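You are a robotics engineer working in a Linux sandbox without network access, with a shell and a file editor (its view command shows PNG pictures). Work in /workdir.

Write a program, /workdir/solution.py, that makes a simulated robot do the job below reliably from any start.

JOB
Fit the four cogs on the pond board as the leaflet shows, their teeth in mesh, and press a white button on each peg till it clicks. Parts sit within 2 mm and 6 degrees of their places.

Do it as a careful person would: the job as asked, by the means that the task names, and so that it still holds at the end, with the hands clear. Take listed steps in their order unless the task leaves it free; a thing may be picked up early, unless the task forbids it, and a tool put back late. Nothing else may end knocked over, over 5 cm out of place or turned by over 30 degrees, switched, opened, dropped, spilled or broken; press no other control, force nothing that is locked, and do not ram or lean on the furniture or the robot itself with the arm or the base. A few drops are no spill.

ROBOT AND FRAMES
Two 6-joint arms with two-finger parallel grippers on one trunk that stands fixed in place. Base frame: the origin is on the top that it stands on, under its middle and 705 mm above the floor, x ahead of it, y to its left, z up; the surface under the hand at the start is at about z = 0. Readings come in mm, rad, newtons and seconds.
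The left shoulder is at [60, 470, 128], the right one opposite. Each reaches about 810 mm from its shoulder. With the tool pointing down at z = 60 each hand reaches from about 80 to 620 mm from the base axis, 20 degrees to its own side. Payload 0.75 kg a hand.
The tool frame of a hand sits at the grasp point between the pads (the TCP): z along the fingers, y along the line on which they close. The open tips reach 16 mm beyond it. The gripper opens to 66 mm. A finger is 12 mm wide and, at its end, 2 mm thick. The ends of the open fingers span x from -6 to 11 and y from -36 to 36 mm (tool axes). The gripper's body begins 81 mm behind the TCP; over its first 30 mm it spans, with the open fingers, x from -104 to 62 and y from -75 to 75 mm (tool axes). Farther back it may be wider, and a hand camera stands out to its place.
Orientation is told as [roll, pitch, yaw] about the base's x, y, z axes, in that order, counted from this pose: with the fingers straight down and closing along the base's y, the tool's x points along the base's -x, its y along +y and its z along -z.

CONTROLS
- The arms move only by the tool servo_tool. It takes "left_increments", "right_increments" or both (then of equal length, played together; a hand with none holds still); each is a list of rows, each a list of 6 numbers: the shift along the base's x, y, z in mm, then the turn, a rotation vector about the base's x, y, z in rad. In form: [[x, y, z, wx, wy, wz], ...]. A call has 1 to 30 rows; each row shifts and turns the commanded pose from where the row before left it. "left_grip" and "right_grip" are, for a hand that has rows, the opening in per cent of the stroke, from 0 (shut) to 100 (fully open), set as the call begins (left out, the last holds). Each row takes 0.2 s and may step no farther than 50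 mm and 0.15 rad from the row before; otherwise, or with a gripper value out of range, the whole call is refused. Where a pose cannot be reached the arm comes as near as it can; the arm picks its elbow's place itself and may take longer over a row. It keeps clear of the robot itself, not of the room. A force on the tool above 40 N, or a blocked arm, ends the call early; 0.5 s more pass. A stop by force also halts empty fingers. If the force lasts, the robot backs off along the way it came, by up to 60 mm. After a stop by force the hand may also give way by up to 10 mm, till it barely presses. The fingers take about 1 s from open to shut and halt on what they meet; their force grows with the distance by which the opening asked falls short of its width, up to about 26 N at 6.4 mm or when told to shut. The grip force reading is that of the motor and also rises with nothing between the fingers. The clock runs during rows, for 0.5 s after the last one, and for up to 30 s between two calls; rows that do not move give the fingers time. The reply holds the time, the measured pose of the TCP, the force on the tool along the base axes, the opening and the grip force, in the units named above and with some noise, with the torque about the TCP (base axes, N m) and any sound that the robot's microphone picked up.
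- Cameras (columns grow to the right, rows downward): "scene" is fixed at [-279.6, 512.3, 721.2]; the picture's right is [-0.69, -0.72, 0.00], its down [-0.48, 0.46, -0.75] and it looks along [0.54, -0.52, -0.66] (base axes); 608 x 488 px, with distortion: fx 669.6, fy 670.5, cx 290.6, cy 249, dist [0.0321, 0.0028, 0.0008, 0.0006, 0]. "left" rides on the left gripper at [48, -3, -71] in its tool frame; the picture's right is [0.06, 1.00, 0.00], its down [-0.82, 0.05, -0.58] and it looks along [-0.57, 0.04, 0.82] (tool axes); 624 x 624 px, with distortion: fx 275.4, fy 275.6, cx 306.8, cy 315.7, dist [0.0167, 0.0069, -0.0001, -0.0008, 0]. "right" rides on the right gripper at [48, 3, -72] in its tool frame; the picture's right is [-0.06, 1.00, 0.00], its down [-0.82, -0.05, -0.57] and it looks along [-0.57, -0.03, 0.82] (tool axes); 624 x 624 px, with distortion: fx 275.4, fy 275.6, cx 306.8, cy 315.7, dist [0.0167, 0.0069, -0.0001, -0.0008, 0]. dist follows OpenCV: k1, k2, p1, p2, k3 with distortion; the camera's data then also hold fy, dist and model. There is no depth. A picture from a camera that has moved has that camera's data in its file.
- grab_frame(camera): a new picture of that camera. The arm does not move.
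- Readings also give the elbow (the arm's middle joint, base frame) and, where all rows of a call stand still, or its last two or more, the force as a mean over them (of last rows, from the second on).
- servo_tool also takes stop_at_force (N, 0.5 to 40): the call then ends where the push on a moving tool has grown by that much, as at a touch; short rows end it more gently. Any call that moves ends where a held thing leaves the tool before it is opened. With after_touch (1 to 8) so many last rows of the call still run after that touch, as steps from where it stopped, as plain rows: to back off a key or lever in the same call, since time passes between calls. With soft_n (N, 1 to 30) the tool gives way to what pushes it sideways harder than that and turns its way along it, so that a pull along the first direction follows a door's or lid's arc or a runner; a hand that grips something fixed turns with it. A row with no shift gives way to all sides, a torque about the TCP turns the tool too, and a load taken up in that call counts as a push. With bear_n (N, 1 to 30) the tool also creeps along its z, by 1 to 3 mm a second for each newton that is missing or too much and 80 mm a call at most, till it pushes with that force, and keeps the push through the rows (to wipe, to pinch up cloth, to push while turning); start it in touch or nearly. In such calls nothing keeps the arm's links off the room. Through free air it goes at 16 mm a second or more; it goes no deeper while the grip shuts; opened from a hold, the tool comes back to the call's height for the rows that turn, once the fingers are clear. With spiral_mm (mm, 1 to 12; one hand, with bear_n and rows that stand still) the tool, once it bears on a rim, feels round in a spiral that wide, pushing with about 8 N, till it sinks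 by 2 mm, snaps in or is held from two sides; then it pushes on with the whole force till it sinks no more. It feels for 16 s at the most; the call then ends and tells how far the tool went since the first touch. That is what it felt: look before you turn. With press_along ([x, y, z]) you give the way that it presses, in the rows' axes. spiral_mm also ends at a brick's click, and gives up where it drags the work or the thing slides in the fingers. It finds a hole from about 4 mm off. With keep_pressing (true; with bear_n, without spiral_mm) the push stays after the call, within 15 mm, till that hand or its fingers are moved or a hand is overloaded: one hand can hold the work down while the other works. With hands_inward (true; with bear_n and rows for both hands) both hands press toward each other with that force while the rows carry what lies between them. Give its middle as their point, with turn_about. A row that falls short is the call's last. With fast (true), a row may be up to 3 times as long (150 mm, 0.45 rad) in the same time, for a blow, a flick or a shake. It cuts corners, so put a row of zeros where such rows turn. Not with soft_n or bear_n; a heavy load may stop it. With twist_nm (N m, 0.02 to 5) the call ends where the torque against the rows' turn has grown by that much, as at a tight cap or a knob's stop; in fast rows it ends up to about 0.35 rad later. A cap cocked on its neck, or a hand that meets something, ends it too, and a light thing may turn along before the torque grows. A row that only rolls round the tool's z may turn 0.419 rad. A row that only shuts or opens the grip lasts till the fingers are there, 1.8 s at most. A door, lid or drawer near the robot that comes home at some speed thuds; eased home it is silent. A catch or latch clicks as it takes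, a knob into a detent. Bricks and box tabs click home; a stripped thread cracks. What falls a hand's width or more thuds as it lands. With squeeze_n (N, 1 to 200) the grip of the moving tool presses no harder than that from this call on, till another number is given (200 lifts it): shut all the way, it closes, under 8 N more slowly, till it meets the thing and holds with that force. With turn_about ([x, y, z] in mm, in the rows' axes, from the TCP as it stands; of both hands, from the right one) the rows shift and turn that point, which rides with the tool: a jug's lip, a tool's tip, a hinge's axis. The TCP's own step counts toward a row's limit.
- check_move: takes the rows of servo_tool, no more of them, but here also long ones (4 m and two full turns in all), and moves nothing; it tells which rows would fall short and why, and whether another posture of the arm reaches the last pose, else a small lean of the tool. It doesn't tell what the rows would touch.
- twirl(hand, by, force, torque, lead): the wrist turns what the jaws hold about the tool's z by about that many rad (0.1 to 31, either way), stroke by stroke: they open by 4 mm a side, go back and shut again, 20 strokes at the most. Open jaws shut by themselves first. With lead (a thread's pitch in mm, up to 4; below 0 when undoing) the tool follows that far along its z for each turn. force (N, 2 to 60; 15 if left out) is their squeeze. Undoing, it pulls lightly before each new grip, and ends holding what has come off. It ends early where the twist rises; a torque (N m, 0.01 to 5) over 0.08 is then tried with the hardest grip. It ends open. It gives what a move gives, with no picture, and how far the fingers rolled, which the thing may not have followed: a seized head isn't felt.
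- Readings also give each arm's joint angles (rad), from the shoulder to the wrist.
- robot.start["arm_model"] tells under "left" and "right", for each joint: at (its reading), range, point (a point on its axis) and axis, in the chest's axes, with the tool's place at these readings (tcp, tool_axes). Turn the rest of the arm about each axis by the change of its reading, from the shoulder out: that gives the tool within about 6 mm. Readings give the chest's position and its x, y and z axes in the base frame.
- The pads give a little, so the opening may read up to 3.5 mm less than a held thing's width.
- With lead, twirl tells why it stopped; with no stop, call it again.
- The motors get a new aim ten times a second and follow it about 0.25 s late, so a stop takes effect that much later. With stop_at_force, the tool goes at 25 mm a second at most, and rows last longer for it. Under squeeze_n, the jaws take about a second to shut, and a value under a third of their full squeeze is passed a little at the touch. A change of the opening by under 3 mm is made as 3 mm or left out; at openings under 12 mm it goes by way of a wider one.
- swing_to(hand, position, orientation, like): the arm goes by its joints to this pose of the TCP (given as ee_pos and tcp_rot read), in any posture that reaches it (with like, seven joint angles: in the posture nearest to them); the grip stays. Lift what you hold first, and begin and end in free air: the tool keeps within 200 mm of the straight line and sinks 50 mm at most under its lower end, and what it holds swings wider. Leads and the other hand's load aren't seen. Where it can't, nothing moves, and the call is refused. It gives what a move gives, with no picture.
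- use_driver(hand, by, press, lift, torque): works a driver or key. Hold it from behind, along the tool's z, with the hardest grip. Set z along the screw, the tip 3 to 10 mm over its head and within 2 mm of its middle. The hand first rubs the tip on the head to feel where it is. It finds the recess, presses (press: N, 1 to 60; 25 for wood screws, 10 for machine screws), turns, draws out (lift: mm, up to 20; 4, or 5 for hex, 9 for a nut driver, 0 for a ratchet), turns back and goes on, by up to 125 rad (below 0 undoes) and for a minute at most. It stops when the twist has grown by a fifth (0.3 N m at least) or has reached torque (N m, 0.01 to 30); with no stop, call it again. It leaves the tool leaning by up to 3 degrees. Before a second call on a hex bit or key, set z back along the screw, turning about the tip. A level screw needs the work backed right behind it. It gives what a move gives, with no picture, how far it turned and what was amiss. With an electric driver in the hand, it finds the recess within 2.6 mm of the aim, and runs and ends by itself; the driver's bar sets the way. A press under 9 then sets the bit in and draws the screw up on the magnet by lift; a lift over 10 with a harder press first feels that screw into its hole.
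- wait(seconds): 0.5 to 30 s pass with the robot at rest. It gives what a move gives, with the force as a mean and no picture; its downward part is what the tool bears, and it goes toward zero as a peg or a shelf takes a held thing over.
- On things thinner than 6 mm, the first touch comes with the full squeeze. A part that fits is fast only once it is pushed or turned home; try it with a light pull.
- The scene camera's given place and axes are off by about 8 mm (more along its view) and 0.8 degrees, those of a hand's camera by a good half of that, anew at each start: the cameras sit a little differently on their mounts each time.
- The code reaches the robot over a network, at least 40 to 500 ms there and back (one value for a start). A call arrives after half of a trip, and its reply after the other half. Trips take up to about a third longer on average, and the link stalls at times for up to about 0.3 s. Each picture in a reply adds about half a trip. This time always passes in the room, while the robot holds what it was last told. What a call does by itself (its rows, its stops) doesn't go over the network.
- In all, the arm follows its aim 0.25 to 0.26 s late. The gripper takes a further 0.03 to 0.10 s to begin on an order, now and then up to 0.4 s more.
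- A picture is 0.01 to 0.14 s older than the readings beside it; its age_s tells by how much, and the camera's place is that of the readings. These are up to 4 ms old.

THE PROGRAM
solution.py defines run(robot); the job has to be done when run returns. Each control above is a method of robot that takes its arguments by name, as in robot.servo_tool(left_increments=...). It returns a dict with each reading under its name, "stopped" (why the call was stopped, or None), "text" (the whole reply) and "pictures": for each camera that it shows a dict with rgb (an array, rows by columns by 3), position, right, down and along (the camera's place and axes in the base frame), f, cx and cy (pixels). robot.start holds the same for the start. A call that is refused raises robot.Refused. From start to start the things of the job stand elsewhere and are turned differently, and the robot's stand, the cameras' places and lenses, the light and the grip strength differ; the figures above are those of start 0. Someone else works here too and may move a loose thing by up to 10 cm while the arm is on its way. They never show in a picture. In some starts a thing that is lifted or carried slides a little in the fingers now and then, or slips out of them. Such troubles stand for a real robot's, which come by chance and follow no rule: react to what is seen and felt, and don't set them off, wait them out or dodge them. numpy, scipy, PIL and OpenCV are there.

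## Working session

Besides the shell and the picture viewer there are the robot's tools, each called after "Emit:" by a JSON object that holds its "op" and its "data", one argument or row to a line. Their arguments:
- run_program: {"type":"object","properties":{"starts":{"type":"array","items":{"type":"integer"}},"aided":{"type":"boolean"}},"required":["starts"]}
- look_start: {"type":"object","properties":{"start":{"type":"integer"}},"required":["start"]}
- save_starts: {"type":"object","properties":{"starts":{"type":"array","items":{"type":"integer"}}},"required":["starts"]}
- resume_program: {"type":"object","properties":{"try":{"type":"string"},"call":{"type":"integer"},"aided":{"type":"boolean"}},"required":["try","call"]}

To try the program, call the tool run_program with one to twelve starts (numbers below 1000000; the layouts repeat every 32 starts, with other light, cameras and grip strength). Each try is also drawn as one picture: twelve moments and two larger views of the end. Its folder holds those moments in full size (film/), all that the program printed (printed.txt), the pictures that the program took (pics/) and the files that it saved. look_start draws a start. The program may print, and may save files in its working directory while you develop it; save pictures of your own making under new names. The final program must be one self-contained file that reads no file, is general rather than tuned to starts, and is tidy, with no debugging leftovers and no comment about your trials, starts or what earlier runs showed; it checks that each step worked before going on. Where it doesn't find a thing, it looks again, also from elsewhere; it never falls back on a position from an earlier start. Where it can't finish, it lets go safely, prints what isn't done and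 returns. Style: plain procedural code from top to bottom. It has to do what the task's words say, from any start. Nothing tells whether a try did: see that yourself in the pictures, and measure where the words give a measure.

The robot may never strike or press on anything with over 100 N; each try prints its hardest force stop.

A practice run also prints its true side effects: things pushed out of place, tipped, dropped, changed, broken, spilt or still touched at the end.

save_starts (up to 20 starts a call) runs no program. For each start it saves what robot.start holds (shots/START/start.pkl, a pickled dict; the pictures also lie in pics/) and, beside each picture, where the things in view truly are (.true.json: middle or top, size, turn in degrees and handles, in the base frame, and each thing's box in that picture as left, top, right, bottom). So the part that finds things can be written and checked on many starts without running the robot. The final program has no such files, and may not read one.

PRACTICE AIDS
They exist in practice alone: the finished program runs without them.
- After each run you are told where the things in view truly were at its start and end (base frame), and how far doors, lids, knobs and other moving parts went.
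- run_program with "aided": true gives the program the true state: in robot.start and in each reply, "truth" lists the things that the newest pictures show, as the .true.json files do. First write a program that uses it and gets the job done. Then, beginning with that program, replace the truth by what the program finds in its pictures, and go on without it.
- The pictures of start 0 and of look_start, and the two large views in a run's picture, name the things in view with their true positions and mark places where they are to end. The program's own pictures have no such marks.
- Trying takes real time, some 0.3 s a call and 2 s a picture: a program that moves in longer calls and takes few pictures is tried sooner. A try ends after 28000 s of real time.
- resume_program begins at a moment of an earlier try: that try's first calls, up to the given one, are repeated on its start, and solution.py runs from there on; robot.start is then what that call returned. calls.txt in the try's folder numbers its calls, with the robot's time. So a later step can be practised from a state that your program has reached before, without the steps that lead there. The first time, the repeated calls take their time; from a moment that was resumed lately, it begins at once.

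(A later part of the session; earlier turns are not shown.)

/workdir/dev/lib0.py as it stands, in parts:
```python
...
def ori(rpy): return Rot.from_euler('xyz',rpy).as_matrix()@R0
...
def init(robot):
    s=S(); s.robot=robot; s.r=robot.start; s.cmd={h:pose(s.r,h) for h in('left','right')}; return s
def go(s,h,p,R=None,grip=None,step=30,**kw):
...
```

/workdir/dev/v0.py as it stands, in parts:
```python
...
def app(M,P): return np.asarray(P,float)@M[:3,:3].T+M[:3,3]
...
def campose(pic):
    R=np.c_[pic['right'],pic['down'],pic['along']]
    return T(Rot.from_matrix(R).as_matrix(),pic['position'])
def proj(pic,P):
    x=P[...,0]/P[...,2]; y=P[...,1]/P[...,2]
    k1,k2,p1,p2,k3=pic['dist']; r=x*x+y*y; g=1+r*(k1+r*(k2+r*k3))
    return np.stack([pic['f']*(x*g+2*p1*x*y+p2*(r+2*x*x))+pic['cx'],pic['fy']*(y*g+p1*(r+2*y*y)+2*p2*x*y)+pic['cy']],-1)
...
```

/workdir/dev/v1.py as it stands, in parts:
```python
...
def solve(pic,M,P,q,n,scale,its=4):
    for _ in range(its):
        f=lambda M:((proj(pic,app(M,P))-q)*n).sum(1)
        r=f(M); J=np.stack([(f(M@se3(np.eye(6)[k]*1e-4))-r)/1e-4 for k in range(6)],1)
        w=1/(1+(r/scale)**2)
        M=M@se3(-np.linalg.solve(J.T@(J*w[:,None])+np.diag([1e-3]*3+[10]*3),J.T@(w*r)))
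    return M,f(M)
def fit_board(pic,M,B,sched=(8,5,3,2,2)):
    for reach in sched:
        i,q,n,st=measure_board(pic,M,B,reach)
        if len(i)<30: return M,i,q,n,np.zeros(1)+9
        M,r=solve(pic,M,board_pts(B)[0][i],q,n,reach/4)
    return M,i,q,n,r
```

View /workdir/view/a.png

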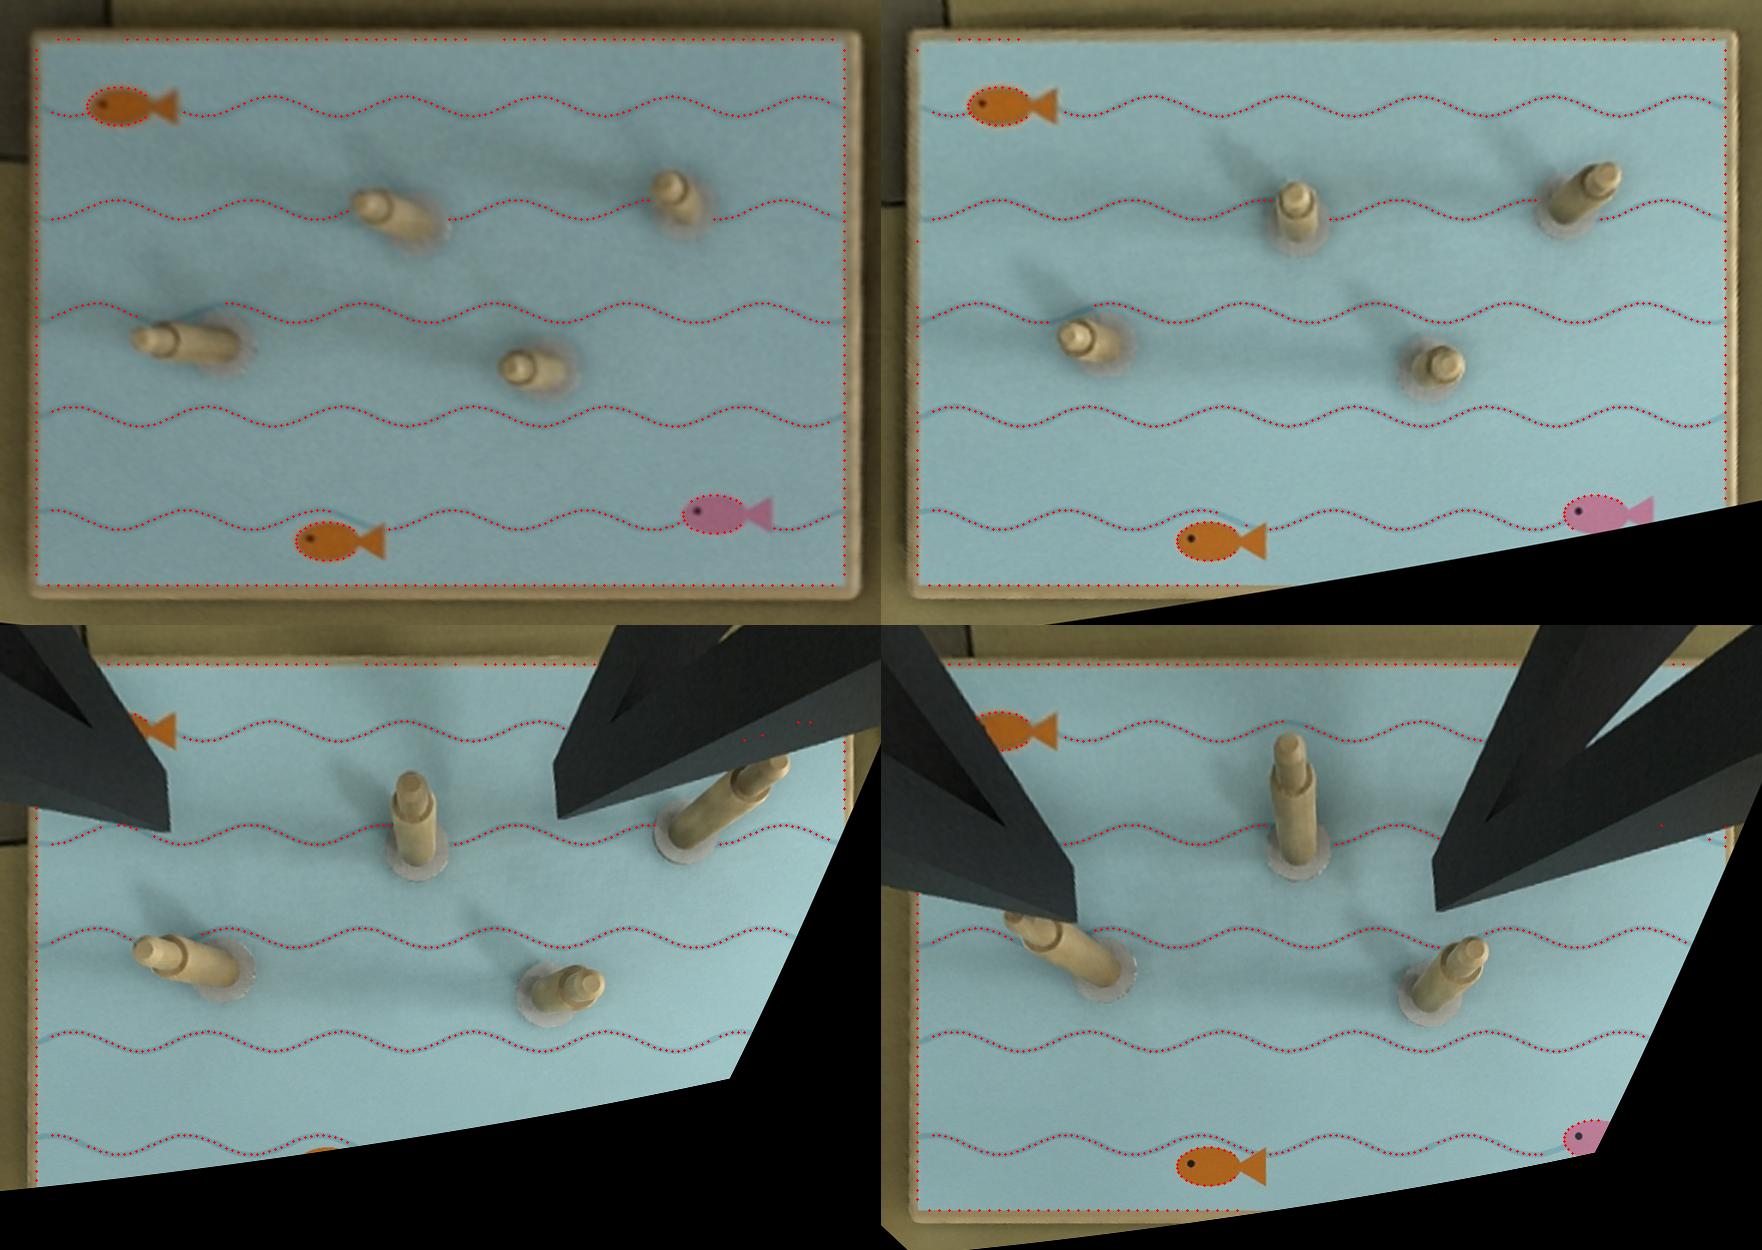

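```bash
cd /workdir; cat > dev/rec.py <<'E'
import pickle as _pk
class Rec:
    """development wrapper: keeps every call and reply"""
    def __init__(s,robot):
        s._r=robot; s.start=robot.start; s.Refused=robot.Refused; s.log=[('start',{},robot.start)]
    def __getattr__(s,name):
        f=getattr(s._r,name)
        def g(**kw):
            r=f(**kw); s.log.append((name,kw,r)); return r
        return g
    def note(s,*a): s.log.append(('note',a,None))
    def dump(s): _pk.dump(s.log,open('log.pkl','wb'))
E
cat dev/lib0.py dev/rec.py > solution.py; cat >> solution.py <<'E'
def run(robot):
    robot=Rec(robot)
    import builtins
    global print
    print=lambda *a,**k:None
    s=init(robot)
    T={}
    for t in robot.start['truth']: T.setdefault(t['name'],[]).append(np.array(t['centre']))
    b=T['cog board'][0]
    rng=np.random.default_rng(1)
    for h,o,park in(('left','right',[280,-260,200]),('right','left',[280,300,200])):
        go(s,o,park)
        c=np.array([b[0]-10,b[1]+(0 if h=='left' else -40),125.])
        go(s,h,c); robot.grab_frame(camera=h)
        for k in range(14):
            go(s,h,c+rng.uniform(-1,1,3)*[40,40,20],ori([*rng.uniform(-.1,.1,2),rng.uniform(-.9,.9)])); robot.grab_frame(camera=h)
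        go(s,h,c,ori([0,0,0])); robot.grab_frame(camera=h)
        for k in range(3): robot.wait(seconds=2)
        robot.grab_frame(camera=h)
        for ax in range(3):
            for d in [2]*6+[-2]*10+[2]*4:
                go(s,h,s.cmd[h][0]+np.eye(3)[ax]*d*(1 if ax<2 else 2))
                if h=='left' and ax==0: robot.grab_frame(camera=h)
        for k in range(40):
            go(s,h,c+rng.uniform(-1,1,3)*15,ori(rng.uniform(-.06,.06,3)))
    robot.dump()
E
```

```text
(no output)
```

Emit:
{"op": "run_program", "data": {
  "starts": [0,1],
  "aided": true
}}

```text
start 0: the program ran to its end; ended at 271 s after 294 calls; force stops 0; side effects: none; picture: runs/005_start0/film.png
truly, at the start (base frame, mm): cog board middle [273.0, 43.0, 26.0], turned 37.0 degrees; red cog middle [314.0, 366.0, 20.0], turned 78.0 degrees; yellow cog middle [251.0, -143.0, 18.0], turned 20.0 degrees; blue cog middle [339.0, -187.0, 18.0], turned 64.0 degrees; green cog middle [319.0, 251.0, 18.0], turned 40.0 degrees; peg button middle [228.0, 360.0, 15.0], turned -92.0 degrees; peg button middle [229.0, 300.0, 15.0], turned -92.0 degrees; peg button middle [233.0, 239.0, 15.0], turned -92.0 degrees; peg button middle [257.0, -217.0, 15.0], turned -90.0 degrees; leaflet middle [528.0, 16.0, 133.0], turned -86.0 degrees; wooden play tray middle [293.0, -175.0, 7.0], turned -90.0 degrees; wooden play tray middle [277.0, 328.0, 7.0], turned -92.0 degrees; green stacking ring middle [365.0, -315.0, 9.0], turned -90.0 degrees; yellow stacking ring middle [500.0, -325.0, 61.0], turned -90.0 degrees; orange stacking ring middle [500.0, -325.0, 43.0], turned -90.0 degrees; red stacking ring middle [500.0, -325.0, 25.0], turned -90.0 degrees
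truly, at the end (base frame, mm): cog board middle [273.0, 43.0, 26.0], turned 37.0 degrees; red cog middle [314.0, 366.0, 20.0], turned 78.0 degrees; yellow cog middle [251.0, -143.0, 18.0], turned 20.0 degrees; blue cog middle [339.0, -187.0, 18.0], turned 64.0 degrees; green cog middle [319.0, 251.0, 18.0], turned 40.0 degrees; peg button middle [228.0, 360.0, 15.0], turned -92.0 degrees; peg button middle [229.0, 300.0, 15.0], turned -92.0 degrees; peg button middle [233.0, 239.0, 15.0], turned -92.0 degrees; peg button middle [257.0, -217.0, 15.0], turned -90.0 degrees; wooden play tray middle [277.0, 328.0, 7.0], turned -92.0 degrees; wooden play tray middle [293.0, -175.0, 7.0], turned -90.0 degrees; leaflet middle [528.0, 16.0, 133.0], turned -86.0 degrees; teal fish ball middle [478.0, 384.0, 52.0], turned -90.0 degrees; left birch drawer middle [81.0, -156.0, -114.0], slid to 0.0 (shut 0.0, open 304.0); clear scalloped dish middle [531.0, 408.0, 15.0], turned -90.0 degrees; green and orange spiky ball middle [579.0, 369.0, 59.0], turned 11.0 degrees
truly, parts that move: left birch drawer slides from 0 (shut) to 304 (open) mm: 0 at the start, 0 to 0 on the way, 0 at the end

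start 1: the program ran to its end; ended at 272 s after 294 calls; force stops 0; side effects: none; picture: runs/005_start1/film.png
truly, at the start (base frame, mm): cog board middle [290.0, 42.0, 26.0], turned -91.0 degrees; red cog middle [317.0, 355.0, 20.0], turned 73.0 degrees; yellow cog middle [252.0, -139.0, 18.0], turned 19.0 degrees; blue cog middle [339.0, -184.0, 18.0], turned 63.0 degrees; green cog middle [312.0, 240.0, 18.0], turned 35.0 degrees; peg button middle [230.0, 355.0, 15.0], turned -97.0 degrees; peg button middle [227.0, 295.0, 15.0], turned -97.0 degrees; peg button middle [226.0, 235.0, 15.0], turned -97.0 degrees; peg button middle [257.0, -213.0, 15.0], turned -91.0 degrees; wooden play tray middle [294.0, -172.0, 7.0], turned -91.0 degrees; leaflet middle [568.0, -9.0, 133.0], turned -98.0 degrees; wooden play tray middle [277.0, 319.0, 7.0], turned -97.0 degrees; teal fish ball middle [478.0, 384.0, 52.0], turned -90.0 degrees; green stacking ring middle [365.0, -315.0, 9.0], turned -90.0 degrees; green and orange spiky ball middle [579.0, 369.0, 59.0], turned 11.0 degrees; orange stacking ring middle [500.0, -325.0, 43.0], turned -90.0 degrees
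truly, at the end (base frame, mm): cog board middle [290.0, 42.0, 26.0], turned -91.0 degrees; red cog middle [317.0, 355.0, 20.0], turned 73.0 degrees; yellow cog middle [252.0, -139.0, 18.0], turned 19.0 degrees; blue cog middle [339.0, -184.0, 18.0], turned 63.0 degrees; green cog middle [312.0, 240.0, 18.0], turned 35.0 degrees; peg button middle [230.0, 355.0, 15.0], turned -97.0 degrees; peg button middle [227.0, 295.0, 15.0], turned -97.0 degrees; peg button middle [226.0, 235.0, 15.0], turned -97.0 degrees; peg button middle [257.0, -213.0, 15.0], turned -91.0 degrees; wooden play tray middle [294.0, -172.0, 7.0], turned -91.0 degrees; wooden play tray middle [277.0, 319.0, 7.0], turned -97.0 degrees; teal fish ball middle [478.0, 384.0, 52.0], turned -90.0 degrees; leaflet middle [568.0, -9.0, 133.0], turned -98.0 degrees; clear scalloped dish middle [531.0, 408.0, 15.0], turned -90.0 degrees; green stacking ring middle [365.0, -315.0, 9.0], turned -90.0 degrees; green and orange spiky ball middle [579.0, 369.0, 59.0], turned 11.0 degrees
```

```bash
cd /workdir; cat > dev/kin.py <<'E'
from v1 import *
import matplotlib
E
python3 -c "import matplotlib; print(matplotlib.__version__)"; cat > dev/kin.py <<'E'
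from v1 import *
np.set_printoptions(linewidth=200,suppress=True,precision=3)
R0=np.diag([-1.,1.,-1.])
JI=[0,1,3,4,5,6]
def rpose(r,h): return T(Rot.from_euler('xyz',r[h+'_tcp_rot']).as_matrix()@R0,r[h+'_ee_pos'])
def joints(r,h): return np.array(r[h+'_joint angles'])[JI]
class Kin:
    def __init__(s,start,h):
        m=start['arm_model'][h]; s.q0=np.array(m['at'])[JI]
        s.pt=np.array(m['point'])[JI]+start['chest position']; s.ax=np.array(m['axis'])[JI]; s.ax/=np.linalg.norm(s.ax,axis=1)[:,None]
        s.M0=T(Rot.from_matrix(np.array(m['tool_axes']).T).as_matrix(),np.array(m['tcp'])+start['chest position'])
    def fkj(s,q):
        M=np.eye(4); A=[];P=[]
        for k in range(6):
            A.append(M[:3,:3]@s.ax[k]); P.append(app(M,s.pt[k]))
            R=Rot.from_rotvec(s.ax[k]*(q[k]-s.q0[k])).as_matrix(); M=M@T(R,s.pt[k]-R@s.pt[k])
        M=M@s.M0; A=np.array(A);P=np.array(P)
        return M,np.r_[np.cross(A,M[:3,3]-P).T,A.T]
    def fk(s,q): return s.fkj(q)[0]
    def ik(s,M,q):
        q=np.array(q,float)
        for _ in range(30):
            F,J=s.fkj(q); e=diff(M,F); d=np.linalg.solve(J,e); q+=d*min(1,.3/max(abs(d).max(),1e-9))
            if abs(d).max()<1e-7: break
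        return q
def diff(A,B): return np.r_[A[:3,3]-B[:3,3],Rot.from_matrix(A[:3,:3]@B[:3,:3].T).as_rotvec()]
def step(M,d): return T(Rot.from_rotvec(d[3:]).as_matrix()@M[:3,:3],M[:3,3]+d[:3])
E
cat > dev/a1.py <<'E'
import sys; sys.path.insert(0,'dev')
from kin import *
L=pickle.load(open(sys.argv[1]+'/log.pkl','rb')); st=L[0][2]; h=sys.argv[2]
K=Kin(st,h); C=rpose(st,h); qc=joints(st,h); qp=qc.copy(); n=0
for name,kw,r in L[1:]:
    if name=='servo_tool' and h+'_increments' in kw or name=='wait':
        for row in kw.get(h+'_increments',[]): C=step(C,np.array(row))
        q=joints(r,h); qn=K.ik(C,qc); M,J=K.fkj(q)
        tau=J.T@np.r_[np.array(r[h+'_ft_force'])/1000,r[h+'_ft_torque']]
        if int(sys.argv[3])<=n<int(sys.argv[4]): print(n,'dcmd',((qn-qc)*1000).round().astype(int),'dq',((q-qp)*1000).round().astype(int),'q-c',((q-qn)*1000).round().astype(int),'tau',tau.round(2),'e',diff(rpose(r,h),C)[:3].round(1),np.abs(diff(M,rpose(r,h))[:3]).max().round(1))
        qc=qn;qp=q;n+=1
E
python3 dev/a1.py runs/005_start0 left 8 80 | sed 's/  */ /g'
```

```text
8 dcmd [ -67 189 -353 -3 258 -246] dq [ -63 136 -309 -2 227 -250] q-c [ 11 -26 44 -12 -19 17] tau [0.71 1.41 3.37 0.25 2.02 0.01] e [-5.8 4.4 -0.8] 0.5
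9 dcmd [ 54 -152 265 -55 -49 154] dq [ 49 -101 229 -52 -32 145] q-c [ 5 24 8 -10 -2 8] tau [ 0.25 -0.18 -3.07 0.07 -2.11 -0.03] e [ -1. 1.3 -12. ] 0.8
10 dcmd [ 2 233 -401 90 199 -605] dq [ 1 190 -369 92 178 -604] q-c [ 4 -19 40 -7 -23 8] tau [ 0.68 0.77 2.38 0.18 1.76 -0. ] e [-2.1 3.7 -2.5] 0.2
11 dcmd [ 0 20 -9 -21 -30 -341] dq [ -1 21 -14 -8 -21 -340] q-c [ 3 -18 34 5 -13 9] tau [ 0.2 -0.02 1.74 0.13 1.75 -0.01] e [-3.3 3.8 -0.4] 0.6
12 dcmd [ 19 -209 326 -117 -136 398] dq [ 19 -168 308 -122 -130 389] q-c [ 2 23 16 1 -7 1] tau [ 0.15 -0.4 -3.43 -0.03 -2.32 0.01] e [ -1.5 1.4 -14.4] 0.6
13 dcmd [-135 33 -25 111 -169 634] dq [-128 0 -25 92 -161 641] q-c [ 10 -10 16 -18 1 8] tau [ 0.58 0.84 2.85 0.15 1.91 -0.05] e [-3.5 3.3 0. ] 0.4
14 dcmd [ -55 -39 50 61 114 -1338] dq [ -66 -9 49 84 103 -1342] q-c [ -2 19 15 5 -10 4] tau [-0.07 0.28 -2.78 0.12 -2.48 0.03] e [ -1.2 1.4 -13.3] 0.2
15 dcmd [111 42 -46 -71 -19 641] dq [113 0 -30 -82 -23 638] q-c [ 0 -22 31 -6 -13 1] tau [-0.2 0.72 3.32 -0.03 2.19 -0.02] e [-1.4 4.9 0.5] 0.8
16 dcmd [0 0 0 0 0 0] dq [ 2 2 -3 -2 0 2] q-c [ 2 -20 28 -8 -13 3] tau [ 0.05 0.7 2.6 0.06 1.62 -0.02] e [-1.4 4.1 1. ] 0.3
17 dcmd [0 0 0 0 0 0] dq [ 0 2 -2 0 0 0] q-c [ 2 -18 26 -8 -13 3] tau [-0.35 0.97 2.55 -0.08 1.47 0.02] e [-1.3 3.7 1.1] 0.2
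18 dcmd [0 0 0 0 0 0] dq [0 0 0 0 0 0] q-c [ 2 -18 26 -8 -13 3] tau [-0.48 0.2 1.76 -0.1 1.25 0.01] e [-1.2 3.5 1.1] 0.2
19 dcmd [-4 3 -5 0 2 -4] dq [ 0 0 -2 0 0 0] q-c [ 6 -21 29 -8 -15 7] tau [-0.12 0.66 2.54 0.04 1.61 0.03] e [-3.2 3.4 1.1] 0.4
20 dcmd [-4 3 -5 0 2 -4] dq [-2 3 -1 0 0 0] q-c [ 8 -21 33 -8 -17 11] tau [0.54 1.09 3.55 0.31 2.15 0.03] e [-3.9 3.5 0.5] 0.2
21 dcmd [-4 3 -5 0 2 -4] dq [-3 6 -9 0 4 -3] q-c [ 9 -18 29 -8 -15 11] tau [0.32 1.04 3.31 0.19 1.96 0.02] e [-4. 2.5 -0. ] 0.3
22 dcmd [-4 3 -5 0 2 -4] dq [-5 1 -2 0 0 -5] q-c [ 7 -21 32 -8 -17 10] tau [0.32 1.59 3.69 0.17 1.98 0.02] e [-3.6 3.4 0.3] 0.2
23 dcmd [-4 3 -5 0 2 -4] dq [-5 4 -7 0 3 -6] q-c [ 6 -20 30 -8 -16 8] tau [-0.05 1.15 3.34 0.04 1.92 0.05] e [-3.3 3.1 0.4] 0.2
24 dcmd [-4 3 -5 0 2 -4] dq [-4 5 -3 0 0 -3] q-c [ 6 -18 32 -8 -18 9] tau [0.23 0.93 3.42 0.16 2.16 0.04] e [-2.9 3.3 -0.9] 0.2
25 dcmd [ 4 -3 5 0 -2 4] dq [ 0 0 -2 0 0 0] q-c [ 2 -15 25 -8 -16 5] tau [ 0.09 0.02 1.42 0.06 1.09 -0.01] e [-0.7 3.1 -0.8] 0.5
26 dcmd [ 4 -3 5 0 -2 4] dq [2 0 0 0 0 2] q-c [ 0 -12 20 -8 -14 3] tau [-0.19 -1.11 -1.29 -0.07 -0.39 -0.05] e [ 0.1 2.6 -1. ] 0.7
27 dcmd [ 4 -3 5 0 -2 4] dq [3 0 3 0 0 3] q-c [ 0 -8 18 -8 -12 2] tau [ 0.15 -1.06 -2.09 0.09 -1.07 0.01] e [ 0.4 2.4 -1.5] 0.3
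28 dcmd [ 4 -3 5 0 -2 4] dq [6 0 6 0 0 4] q-c [ 2 -5 19 -8 -10 3] tau [-0. -1.38 -2.35 -0.07 -1.03 -0.03] e [-0.1 2.7 -3.2] 0.4
29 dcmd [ 4 -3 5 0 -2 4] dq [ 1 0 3 0 -1 1] q-c [-1 -2 17 -8 -9 0] tau [ 0.13 -0.76 -1.35 -0.04 -0.61 -0.02] e [ 0.7 3. -3.8] 0.1
30 dcmd [ 4 -3 5 0 -2 4] dq [4 0 4 0 0 4] q-c [-1 1 16 -8 -7 0] tau [-0.1 -0.8 -2.16 -0.12 -1.15 0.01] e [ 1.2 3. -4.7] 0.5
31 dcmd [ 4 -3 5 0 -2 4] dq [5 0 1 0 0 5] q-c [ 0 4 12 -8 -6 1] tau [-0.22 -1.01 -2.68 -0.18 -1.45 -0.07] e [ 0.7 2.4 -5.6] 0.3
32 dcmd [ 4 -3 5 0 -2 4] dq [ 3 0 4 0 -2 3] q-c [-1 7 11 -8 -6 0] tau [-0.37 -1.04 -2.85 -0.27 -1.58 -0.07] e [ 0.9 2.6 -6.7] 0.3
33 dcmd [ 4 -3 5 0 -2 4] dq [6 0 3 0 0 6] q-c [ 2 10 9 -8 -4 3] tau [-0.09 -1.03 -3.04 -0.1 -1.71 -0.05] e [ 0.2 2.1 -7.6] 0.3
34 dcmd [ 4 -3 5 0 -2 4] dq [ 3 -2 6 0 -2 5] q-c [ 1 11 10 -8 -4 4] tau [-0.38 -0.3 -2.41 -0.23 -1.59 -0.03] e [-0.1 1.9 -8.7] 0.5
35 dcmd [-4 3 -5 0 2 -4] dq [2 0 1 0 0 0] q-c [ 7 8 16 -8 -6 8] tau [ 0.1 -0.27 -1.69 -0.02 -1.07 0.01] e [-2.2 2. -8.7] 0.5
36 dcmd [-4 3 -5 0 2 -4] dq [-4 0 0 0 0 -2] q-c [ 6 5 21 -8 -8 9] tau [ 0.18 0.67 -0.39 0.05 -0.56 0.02] e [-3.3 2.6 -8.8] 0.3
37 dcmd [-4 3 -5 0 2 -4] dq [-3 0 -1 0 0 -3] q-c [ 7 2 25 -8 -10 10] tau [ 0.04 1.12 1.59 -0.04 0.7 -0.04] e [-3.7 3.2 -8.6] 0.4
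38 dcmd [-4 3 -5 0 2 -4] dq [-5 0 -4 0 0 -6] q-c [ 6 -1 26 -8 -11 8] tau [-0.14 1.4 2.27 -0.05 0.95 0.03] e [-2.8 3.3 -7.3] 0.3
39 dcmd [-2 -6 10 0 -4 -2] dq [-2 0 0 0 0 -1] q-c [ 6 5 15 -8 -8 9] tau [ 0.48 0.03 -0.69 0.15 -0.59 -0.02] e [-2.2 1.6 -6.9] 0.1
40 dcmd [-2 -6 10 0 -4 -2] dq [-4 0 2 0 0 -4] q-c [ 4 12 7 -8 -4 7] tau [ 0.26 -0.16 -2.47 0.09 -1.78 0.02] e [-1. 0.4 -7.2] 0.6
41 dcmd [-2 -6 10 0 -4 -2] dq [-1 -1 16 0 -5 -2] q-c [ 5 17 13 -8 -5 7] tau [-0.1 -0.31 -3.1 -0.12 -2.11 -0.01] e [ -1.7 1.6 -11.6] 0.4
42 dcmd [-2 -6 10 0 -4 -2] dq [ 0 0 7 0 -2 -1] q-c [ 7 23 10 -8 -3 7] tau [-0.05 -0.35 -3.26 -0.09 -2.21 -0. ] e [ -1.8 0.9 -13.6] 0.5
43 dcmd [-2 -6 10 0 -4 -2] dq [-4 -9 14 0 -5 -2] q-c [ 4 21 14 -8 -5 7] tau [ 0.23 -0.37 -3.27 0.07 -2.18 0.03] e [ -1.9 1.9 -13.8] 0.6
44 dcmd [-2 -6 10 0 -4 -2] dq [ 0 -4 5 0 -2 -2] q-c [ 6 23 9 -8 -3 7] tau [-0.31 0.14 -3.23 -0.17 -2.41 0.03] e [ -2. 1. -13.4] 0.3
45 dcmd [ 2 6 -10 0 4 2] dq [-1 -3 3 0 -2 0] q-c [ 3 14 22 -8 -9 5] tau [ 0.31 1.19 -0.08 0.07 -0.65 0.04] e [ -1.9 3.7 -13.2] 0.4
46 dcmd [ 2 6 -10 0 4 2] dq [ 0 0 -1 0 0 0] q-c [ 2 7 31 -8 -12 3] tau [-0.23 1.61 1.58 -0.11 0.4 -0.03] e [ -1.8 5.5 -12.8] 0.3
47 dcmd [ 2 6 -10 0 4 2] dq [ 1 0 -9 0 0 0] q-c [ 1 1 32 -8 -16 2] tau [-0.18 2.08 2.63 -0.13 0.87 -0.02] e [-1.2 5.3 -9.7] 0.2
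48 dcmd [ 2 6 -10 0 4 2] dq [ 2 0 -14 0 7 2] q-c [ 1 -5 28 -8 -13 2] tau [-0.81 1.5 2.62 -0.37 1.14 -0.02] e [-0.8 4.9 -5.9] 0.2
49 dcmd [ 2 6 -10 0 4 2] dq [ 2 0 -11 0 4 2] q-c [ 1 -12 27 -8 -13 2] tau [-0.23 0.99 2.56 -0.14 1.33 -0.07] e [-0.7 4.6 -2.7] 0.2
50 dcmd [ 2 6 -10 0 4 2] dq [ 1 0 -10 0 3 1] q-c [ 0 -18 28 -8 -13 1] tau [-0.68 1.32 3.36 -0.29 1.85 -0.01] e [-0.6 4.2 0.4] 0.3
51 dcmd [ 2 6 -10 0 4 2] dq [ 0 3 -7 0 2 0] q-c [ -2 -22 31 -8 -15 -1] tau [-0.13 0.94 3.31 -0.07 2. -0.01] e [-0.4 5.2 0.8] 0.5
52 dcmd [ 2 6 -10 0 4 2] dq [ 2 11 -14 0 5 4] q-c [ -1 -17 27 -8 -14 1] tau [ 0.02 0.96 3.34 -0.03 2. -0.05] e [-0.1 4.1 -0. ] 0.5
53 dcmd [ 2 7 -11 0 4 2] dq [ 4 5 -9 0 2 3] q-c [ 1 -19 29 -8 -16 3] tau [-0.09 1.21 3.68 -0.07 2.16 -0.03] e [-0.9 4.4 -0. ] 0.3
54 dcmd [ 2 7 -11 0 4 2] dq [ 1 5 -9 0 5 0] q-c [ 0 -20 31 -8 -15 1] tau [-0.1 0.82 3.53 -0.07 2.27 -0.06] e [-0.6 4.4 0.4] 0.3
55 dcmd [-2 -7 11 0 -4 -2] dq [ 0 2 -1 0 0 0] q-c [ 2 -12 19 -8 -11 3] tau [ 0.07 -0.03 0.78 -0.01 0.58 -0.03] e [-0.6 2.1 0.4] 0.5
56 dcmd [-2 -7 11 0 -4 -2] dq [0 0 5 0 0 0] q-c [ 4 -5 13 -8 -7 4] tau [ 0.41 -1.01 -2.06 0.14 -0.97 -0.03] e [-1.3 1.3 -1.2] 0.4
57 dcmd [-2 -6 10 0 -4 -2] dq [ 0 0 9 0 -3 0] q-c [ 5 1 12 -8 -6 6] tau [-0.13 -0.68 -2.09 -0.12 -1.17 -0.03] e [-1.9 0.9 -4. ] 0.3
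58 dcmd [-2 -6 10 0 -4 -2] dq [-1 0 10 0 -4 0] q-c [ 6 8 12 -8 -6 8] tau [ 0.26 -1.1 -2.62 0.1 -1.39 0.01] e [-2.2 0.8 -6.9] 0.3
59 dcmd [ 0 -2 -10 0 12 0] dq [0 0 0 0 4 0] q-c [ 6 10 21 -8 -14 8] tau [ 0.21 0.7 0.02 0.09 -0.53 0.01] e [ -2.4 1.4 -11. ] 0.3
60 dcmd [ 0 -2 -10 0 12 0] dq [ 0 -2 -3 0 12 0] q-c [ 6 11 28 -8 -15 8] tau [0.05 2.04 2. 0.01 0.4 0.01] e [ -3.2 3.1 -13.9] 0.6
61 dcmd [ 0 -2 -10 0 12 0] dq [ 0 0 -11 0 12 0] q-c [ 6 13 27 -8 -15 8] tau [0.17 1.84 1.81 0.08 0.35 0.03] e [ -2.8 2.9 -14.3] 0.3
62 dcmd [ 0 -2 -10 0 12 0] dq [ 0 0 -10 0 11 0] q-c [ 6 15 27 -8 -16 8] tau [0.07 1.49 1.44 0.08 0.22 0.06] e [ -2.6 2.4 -15.2] 0.1
63 dcmd [ 0 -2 -11 0 12 0] dq [ 0 0 -5 0 10 0] q-c [ 6 17 33 -8 -18 8] tau [0.33 1.77 1.41 0.14 0.09 0.04] e [ -3. 3.3 -17.8] 0.2
64 dcmd [ 0 -2 -11 0 12 0] dq [ 0 0 -9 0 12 0] q-c [ 6 18 35 -8 -19 8] tau [ 0.14 2.42 1.51 0.07 -0.17 0.03] e [ -2.9 3.2 -18.5] 0.4
65 dcmd [ 0 2 11 0 -12 0] dq [ 0 -1 -2 0 -3 0] q-c [ 6 16 22 -8 -9 8] tau [ 0.82 0.26 -1.86 0.34 -1.47 0.03] e [ -2.4 2.2 -14.3] 0.5
66 dcmd [ 0 2 11 0 -12 0] dq [ 0 0 2 0 -9 0] q-c [ 6 14 13 -8 -6 8] tau [-0.45 -0.58 -2.99 -0.21 -1.95 -0.03] e [ -1.8 1.3 -10.5] 0.3
67 dcmd [ 0 2 10 0 -12 0] dq [ -2 0 12 0 -14 -1] q-c [ 4 12 15 -8 -8 7] tau [ 0.4 -1.11 -3.23 0.1 -1.88 -0.02] e [-1.8 1.7 -9.9] 0.5
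68 dcmd [ 0 2 10 0 -12 0] dq [ 0 0 9 0 -12 0] q-c [ 4 10 14 -8 -8 7] tau [ 0.35 -0.95 -2.93 0.13 -1.71 -0. ] e [-1.6 1.5 -8.3] 0.4
69 dcmd [ 0 2 10 0 -12 0] dq [ 0 -2 12 0 -12 0] q-c [ 4 5 16 -8 -7 7] tau [-0.51 -0.96 -3.03 -0.25 -1.76 -0.01] e [-1.5 1.9 -7.5] 0.3
70 dcmd [ 0 2 10 0 -12 0] dq [ 0 0 9 0 -12 0] q-c [ 4 3 16 -8 -7 7] tau [ 0.13 -0.95 -2.62 0.06 -1.46 0.02] e [-1.5 2.3 -6.2] 0.2
71 dcmd [ 0 3 9 0 -12 0] dq [ 0 0 7 2 -11 0] q-c [ 4 0 13 -6 -6 7] tau [ 0.42 -1.24 -2.44 0.15 -1.14 0.04] e [-1.2 1.5 -4.3] 0.5
72 dcmd [ 0 3 9 0 -12 0] dq [ 0 0 8 0 -12 0] q-c [ 4 -2 12 -6 -6 7] tau [-0.06 -0.93 -2.29 -0.03 -1.17 0.03] e [-1.3 1.8 -2.7] 0.5
73 dcmd [ 0 3 9 0 -12 0] dq [ 0 0 14 0 -14 0] q-c [ 4 -5 17 -6 -9 7] tau [ 0.3 -1.16 -2.21 0.13 -0.98 -0.01] e [-1.3 2.4 -2.4] 0.6
74 dcmd [ 0 3 9 0 -12 0] dq [ 0 0 4 0 -7 0] q-c [ 4 -8 13 -6 -4 7] tau [-0.04 -1.5 -1.8 -0.03 -0.53 -0.02] e [-1.1 1.8 0.6] 0.7
75 dcmd [ 0 -3 -9 0 12 0] dq [0 0 0 0 2 0] q-c [ 4 -5 21 -6 -14 7] tau [ 0.29 0.13 0.63 0.1 0.26 -0.01] e [-1.4 2.4 -3.8] 0.5
76 dcmd [ 0 -3 -9 0 12 0] dq [ 0 0 -2 0 12 0] q-c [ 4 -2 28 -6 -13 7] tau [0.25 1.4 2.5 0.12 1.08 0.01] e [-2.1 3.9 -6.8] 0.6
77 dcmd [ 0 -3 -9 0 12 0] dq [-2 0 -7 0 10 0] q-c [ 2 0 30 -6 -15 7] tau [0.06 1.74 2.45 0.08 0.91 0.01] e [-2.1 4.1 -8.8] 0.3
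78 dcmd [ 0 -3 -9 0 12 0] dq [ 0 0 -9 0 13 0] q-c [ 2 3 31 -6 -14 7] tau [-0.04 2.07 2.34 -0.02 0.65 0.02] e [ -2.3 4.4 -10.3] 0.3
79 dcmd [ -9 22 -68 5 3 -32] dq [ -7 0 -66 5 1 -26] q-c [ 4 -19 33 -6 -17 13] tau [ 0.15 1.32 3.6 -0.03 2.1 0.04] e [-2.6 4. -1.2] 0.7Traceback (most recent call last):
  File "<string>", line 1, in <module>
    import matplotlib; print(matplotlib.__version__)
    ^^^^^^^^^^^^^^^^^
ModuleNotFoundError: No module named 'matplotlib'
```

```bash
cd /workdir; cat > dev/v2.py <<'E'
from kin import *
B=pickle.load(open('/workdir/dev/board.pkl','rb'))[0]
def pondmask(c):
    c=c.astype(np.float32)+1
    return (c[...,2]>c[...,0]*1.03)&(c[...,1]>c[...,0]*1.05)&(c[...,2]<c[...,1]*1.3)&(c[...,2]>c[...,1]*.8)&(c[...,1]>35)
def detect_board(pic,C):
    res=3.; xs=np.arange(60,520,res); ys=np.arange(-220,340,res); X,Y=np.meshgrid(xs,ys)
    P=app(inv(C),np.stack([X,Y,X*0+12],-1)); uv=proj(pic,P).astype(np.float32); uv[(P[...,2]<10)|(np.abs(P[...,:2]).max(-1)>1.5*P[...,2])]=-99
    o=cv2.remap(cv2.GaussianBlur(pic['rgb'],(0,0),1),uv[...,0],uv[...,1],cv2.INTER_LINEAR)
    m=np.where(pondmask(o),1,np.where(o.max(-1)>45,-1,0)).astype(np.float32)
    g=np.arange(-48,49)*res; GX,GY=np.meshgrid(g,g); best=(-1e9,)
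    for a in np.radians(np.arange(0,180,3)):
        u=GX*np.cos(a)+GY*np.sin(a); v=-GX*np.sin(a)+GY*np.cos(a); d=np.maximum(abs(u)-101,abs(v)-68.3)
        k=np.where(d<0,1,np.where(d<20,-1,0)).astype(np.float32)
        sc=cv2.filter2D(m,-1,k,borderType=cv2.BORDER_CONSTANT); j=np.unravel_index(sc.argmax(),sc.shape)
        if sc[j]>best[0]: best=(sc[j],a,X[j],Y[j])
    out=[]
    for a in(best[1],best[1]+np.pi):
        M=inv(C)@T(Rz(a),[best[2],best[3],12])
        M,i,q,n,r=fit_board(pic,M,B,(16,12,8,6,4,3,2,2)); out.append(((abs(r)<.5).sum(),M))
    return max(out,key=lambda o:o[0])
E
cat > dev/a2.py <<'E'
import sys; sys.path.insert(0,'dev')
from v2 import *
from scipy.optimize import least_squares
def collect(run):
    L=pickle.load(open(run+'/log.pkl','rb')); st=L[0][2]; D={'left':[],'right':[]}; last=st; W={}
    for name,kw,r in L[1:]:
        if name=='grab_frame':
            h=kw['camera']; pic=r['pictures'][h]; C=campose(pic); best=(0,)
            if h in W:
                M,i,q,n,rr=fit_board(pic,inv(C)@W[h],B,(16,12,8,6,4,3,2,2)); best=((abs(rr)<.5).sum(),M)
            if best[0]<300: best=max([best,detect_board(pic,C)],key=lambda o:o[0])
            if best[0]>250:
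                W[h]=C@best[1]; D[h].append((joints(last,h),rpose(last,h),C,best[1],best[0]))
        else: last=r
    tb=[t for t in st['truth'] if t['name']=='cog board'][0]
    return st,D,T(Rz(np.radians(tb['yaw'])),[*tb['centre'][:2],12])
if __name__=='__main__':
    for run in sys.argv[1:]:
        st,D,Wb=collect(run); pickle.dump((st,D,Wb),open(run+'/D.pkl','wb'))
        for h in D:
            print(run,h,len(D[h]))
            for q,Tr,C,M,n in D[h][:12]:
                X=inv(Tr)@C; Tt=Wb@inv(M)@inv(X); d=diff(Tt,Tr)
                print(' ',n,q.round(2),'X',X[:3,3].round(1),'true-read',d[:3].round(1),np.degrees(d[3:]).round(2))
E
python3 dev/a2.py runs/005_start0 runs/005_start1 | sed 's/  */ /g'
```

```text
runs/005_start0 left 37
 748 [1.12 0.41 1.35 0. 1.4 1.12] X [ 47.5 -4.4 -71. ] true-read [-1. -3.6 -5.7] [-0.78 1.71 -2.64]
 634 [ 1.12 0.38 1.48 -0.08 1.36 1.02] X [ 48.1 -2.5 -71.3] true-read [-2. -3.6 -6.5] [-0.55 2.02 -2.47]
 744 [1.05 0.42 1.33 0.08 1.34 1.1 ] X [ 48. -3.6 -71.2] true-read [ 0.1 -4. -4.9] [-0.93 1.28 -2.64]
 698 [ 1.16 0.33 1.54 -0.06 1.25 1.01] X [ 48.2 -2.7 -70.9] true-read [-1.9 -3.8 -5.8] [-0.45 1.72 -2.56]
 794 [ 1.2 0.41 1.32 -0.04 1.39 2.07] X [ 48.3 -2.9 -71.6] true-read [ 0.9 -2.2 -5.7] [-1.18 1.51 -2.64]
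 593 [ 1.08 0.41 1.35 -0.09 1.37 1.95] X [ 47.8 -3.2 -71.3] true-read [ 1.3 -1.5 -6. ] [-0.99 1.6 -2.59]
 829 [1.14 0.55 1.11 0.02 1.53 1.9 ] X [ 48.6 -3. -71.1] true-read [ 1.1 -2.2 -5.9] [-1.54 1.63 -2.67]
 750 [ 1.2 0.33 1.52 -0.01 1.24 1.85] X [ 48.4 -1.3 -70.6] true-read [ 0.5 -3.3 -5.1] [-0.96 1.47 -2.48]
 809 [ 1.14 0.47 1.21 -0.01 1.47 1.6 ] X [ 47.7 -3.6 -71.6] true-read [ 0.6 -3.1 -5.6] [-1.2 1.62 -2.7 ]
 692 [ 1.19 0.37 1.44 -0.06 1.44 1.74] X [ 48.5 -2. -70.8] true-read [-0.1 -2.8 -6.1] [-1.02 2.14 -2.51]
 750 [1.19 0.56 1.07 0.03 1.61 1.14] X [ 48. -3.1 -71.4] true-read [-1.3 -4.5 -5.6] [-0.92 1.97 -2.73]
 745 [1.19 0.58 1.05 0.02 1.59 0.8 ] X [ 47.6 -3.4 -71.3] true-read [-2.5 -4.6 -5.8] [-0.61 1.86 -2.75]
runs/005_start0 right 17
 742 [ 1.16 0.56 1.08 -0. 1.5 1.16] X [ 47.8 4.5 -72.3] true-read [-1.9 -1.3 -0.1] [ 1.38 -0.33 1.69]
 562 [ 1.18 0.56 1.13 -0.07 1.6 1.94] X [ 48. 2.6 -72.6] true-read [-2.5 2. -0.4] [ 0.82 -0.47 1.77]
 821 [ 1.22 0.56 1.05 -0.06 1.53 0.65] X [ 47.4 3.8 -72.8] true-read [-1.1 -1.3 0.3] [ 1.15 -0.04 1.75]
 672 [ 1.11 0.46 1.27 -0. 1.35 0.87] X [ 48.3 3.2 -72.5] true-read [-1.1 -1.5 -0.5] [ 1.26 -0.47 1.73]
 711 [ 1.2 0.45 1.26 -0.01 1.41 1.12] X [ 48.1 3.5 -72.3] true-read [-2. -1.3 0.2] [ 1.34 -0.32 1.74]
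 739 [ 1.23 0.56 1.12 -0.01 1.39 1.58] X [ 48.5 3.5 -72.6] true-read [-2.9 -0.3 0.3] [ 1.18 -0.38 1.63]
 605 [ 1.23 0.56 1.16 -0.04 1.44 2.06] X [ 48.3 2.8 -72.6] true-read [-2.6 1.4 0.2] [ 0.99 -0.27 1.69]
 700 [1.04 0.52 1.16 0.11 1.51 0.75] X [ 48. 3.8 -72.5] true-read [-0. -1.7 -0.5] [ 1.34 -0.42 1.61]
 735 [1.2 0.52 1.21 0.01 1.41 0.88] X [ 47.7 3.4 -72.6] true-read [-1.7 -1.2 -0.1] [ 1.25 -0.27 1.71]
 806 [ 1.21 0.48 1.26 -0.02 1.36 0.38] X [ 47.3 3.2 -72.5] true-read [-0.7 -1.6 0.1] [ 1.14 -0.1 1.76]
 762 [1.12 0.76 0.76 0.11 1.66 0.27] X [ 46.2 3.9 -72.1] true-read [ 0.9 -1.2 -0.3] [1.21 0.03 1.59]
 585 [ 1.23 0.57 1.14 -0.07 1.46 1.96] X [ 48.3 2.9 -72.4] true-read [-3.2 1.4 0.1] [ 0.92 -0.37 1.73]
runs/005_start1 left 37
 735 [ 1.1 0.44 1.3 -0. 1.42 1.09] X [ 47.9 -3.7 -71.1] true-read [-6.1 -3.2 -1.4] [-2.38 -0.58 -1.39]
 710 [ 1.1 0.41 1.44 -0.08 1.37 0.98] X [ 48.3 -2. -71.4] true-read [-6. -3.4 -2. ] [-2.27 -0.47 -1.52]
 777 [1.03 0.46 1.26 0.08 1.36 1.08] X [ 47.6 -3. -71.9] true-read [-5.8 -3.2 -1.3] [-2.28 -0.96 -1.21]
 692 [ 1.12 0.36 1.49 -0.05 1.26 0.97] X [ 49. -2.6 -71.3] true-read [-6.2 -3. -1.4] [-2.27 -0.47 -1.44]
 737 [ 1.17 0.44 1.26 -0.04 1.42 2.04] X [ 47.7 -2.5 -71.4] true-read [-7.8 -5.5 -0.8] [-2.43 -0.48 -1.5 ]
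 662 [ 1.05 0.45 1.28 -0.09 1.4 1.91] X [ 46.9 -2.7 -71.1] true-read [-7.4 -5.7 -1.9] [-2.16 -0.92 -1.55]
 734 [1.11 0.59 1.03 0.02 1.57 1.87] X [ 47.8 -2.8 -71.3] true-read [-7.4 -5.7 -1.5] [-2.41 -0.58 -1.33]
 710 [ 1.17 0.36 1.48 -0. 1.25 1.82] X [ 48.1 -2.3 -71.5] true-read [-8.2 -5.2 -1.1] [-2.35 -0.7 -1.4 ]
 767 [ 1.11 0.51 1.15 -0.01 1.49 1.57] X [ 47.6 -2.6 -71.5] true-read [-7.1 -4.5 -1.2] [-2.4 -0.64 -1.4 ]
 745 [ 1.16 0.39 1.4 -0.06 1.45 1.71] X [ 47.8 -1.3 -70.5] true-read [-8. -5.2 -2. ] [-2.41 -0.49 -1.56]
 732 [1.16 0.59 1. 0.02 1.65 1.11] X [ 47.9 -2.7 -71.4] true-read [-6.5 -3.3 -1.2] [-2.68 -0.3 -1.35]
 798 [1.16 0.62 0.98 0.02 1.62 0.77] X [ 47.9 -2.9 -71.4] true-read [-5.8 -3. -1.4] [-2.48 -0.31 -1.32]
runs/005_start1 right 17
 727 [1.13 0.6 1.02 0. 1.53 1.12] X [ 46.9 4.2 -72.3] true-read [-1.6 -1.7 -2.6] [-0.25 1.01 0.3 ]
 483 [ 1.15 0.58 1.09 -0.07 1.61 1.91] X [ 47.2 3.3 -72.4] true-read [-2.1 -0.4 -2.7] [-0.19 0.81 0.22]
 708 [ 1.19 0.58 1.01 -0.06 1.54 0.61] X [ 46.7 3.5 -72.2] true-read [-1.6 -2.1 -2.4] [-0.54 1.05 0.23]
 711 [ 1.08 0.48 1.22 -0. 1.37 0.83] X [ 47.5 3.3 -72.3] true-read [-1.7 -2. -2.8] [-0.39 0.98 0.28]
 644 [ 1.16 0.48 1.23 -0. 1.42 1.08] X [ 47.8 3.4 -72.3] true-read [-1.8 -1.2 -2.3] [-0.44 1.07 0.21]
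 743 [ 1.19 0.57 1.1 -0. 1.39 1.54] X [ 47.6 3.7 -72.4] true-read [-1.8 -1.4 -2.9] [-0.18 0.9 0.27]
 609 [ 1.19 0.57 1.12 -0.03 1.45 2.02] X [ 47.4 3.2 -72.6] true-read [-2. -0.7 -2.8] [-0.15 0.82 0.27]
 671 [1.01 0.54 1.1 0.11 1.53 0.72] X [ 47.8 3. -73.7] true-read [-1. -1.9 -2.3] [-0.25 1. 0.36]
 647 [1.17 0.54 1.16 0.01 1.42 0.85] X [ 47.7 3.7 -71. ] true-read [-1.9 -1.8 -2.5] [-0.37 0.97 0.24]
 630 [ 1.18 0.5 1.23 -0.02 1.38 0.34] X [ 46.9 2.7 -72. ] true-read [-1.4 -2.1 -2.6] [-0.5 1.04 0.22]
 730 [1.09 0.82 0.65 0.11 1.71 0.25] X [ 46.9 2.8 -73.4] true-read [-1.1 -2.5 -3. ] [-0.38 0.8 0.47]
 624 [ 1.2 0.59 1.1 -0.07 1.47 1.92] X [ 47.4 3.1 -72.2] true-read [-2.1 -1. -2.8] [-0.17 0.84 0.23]
```

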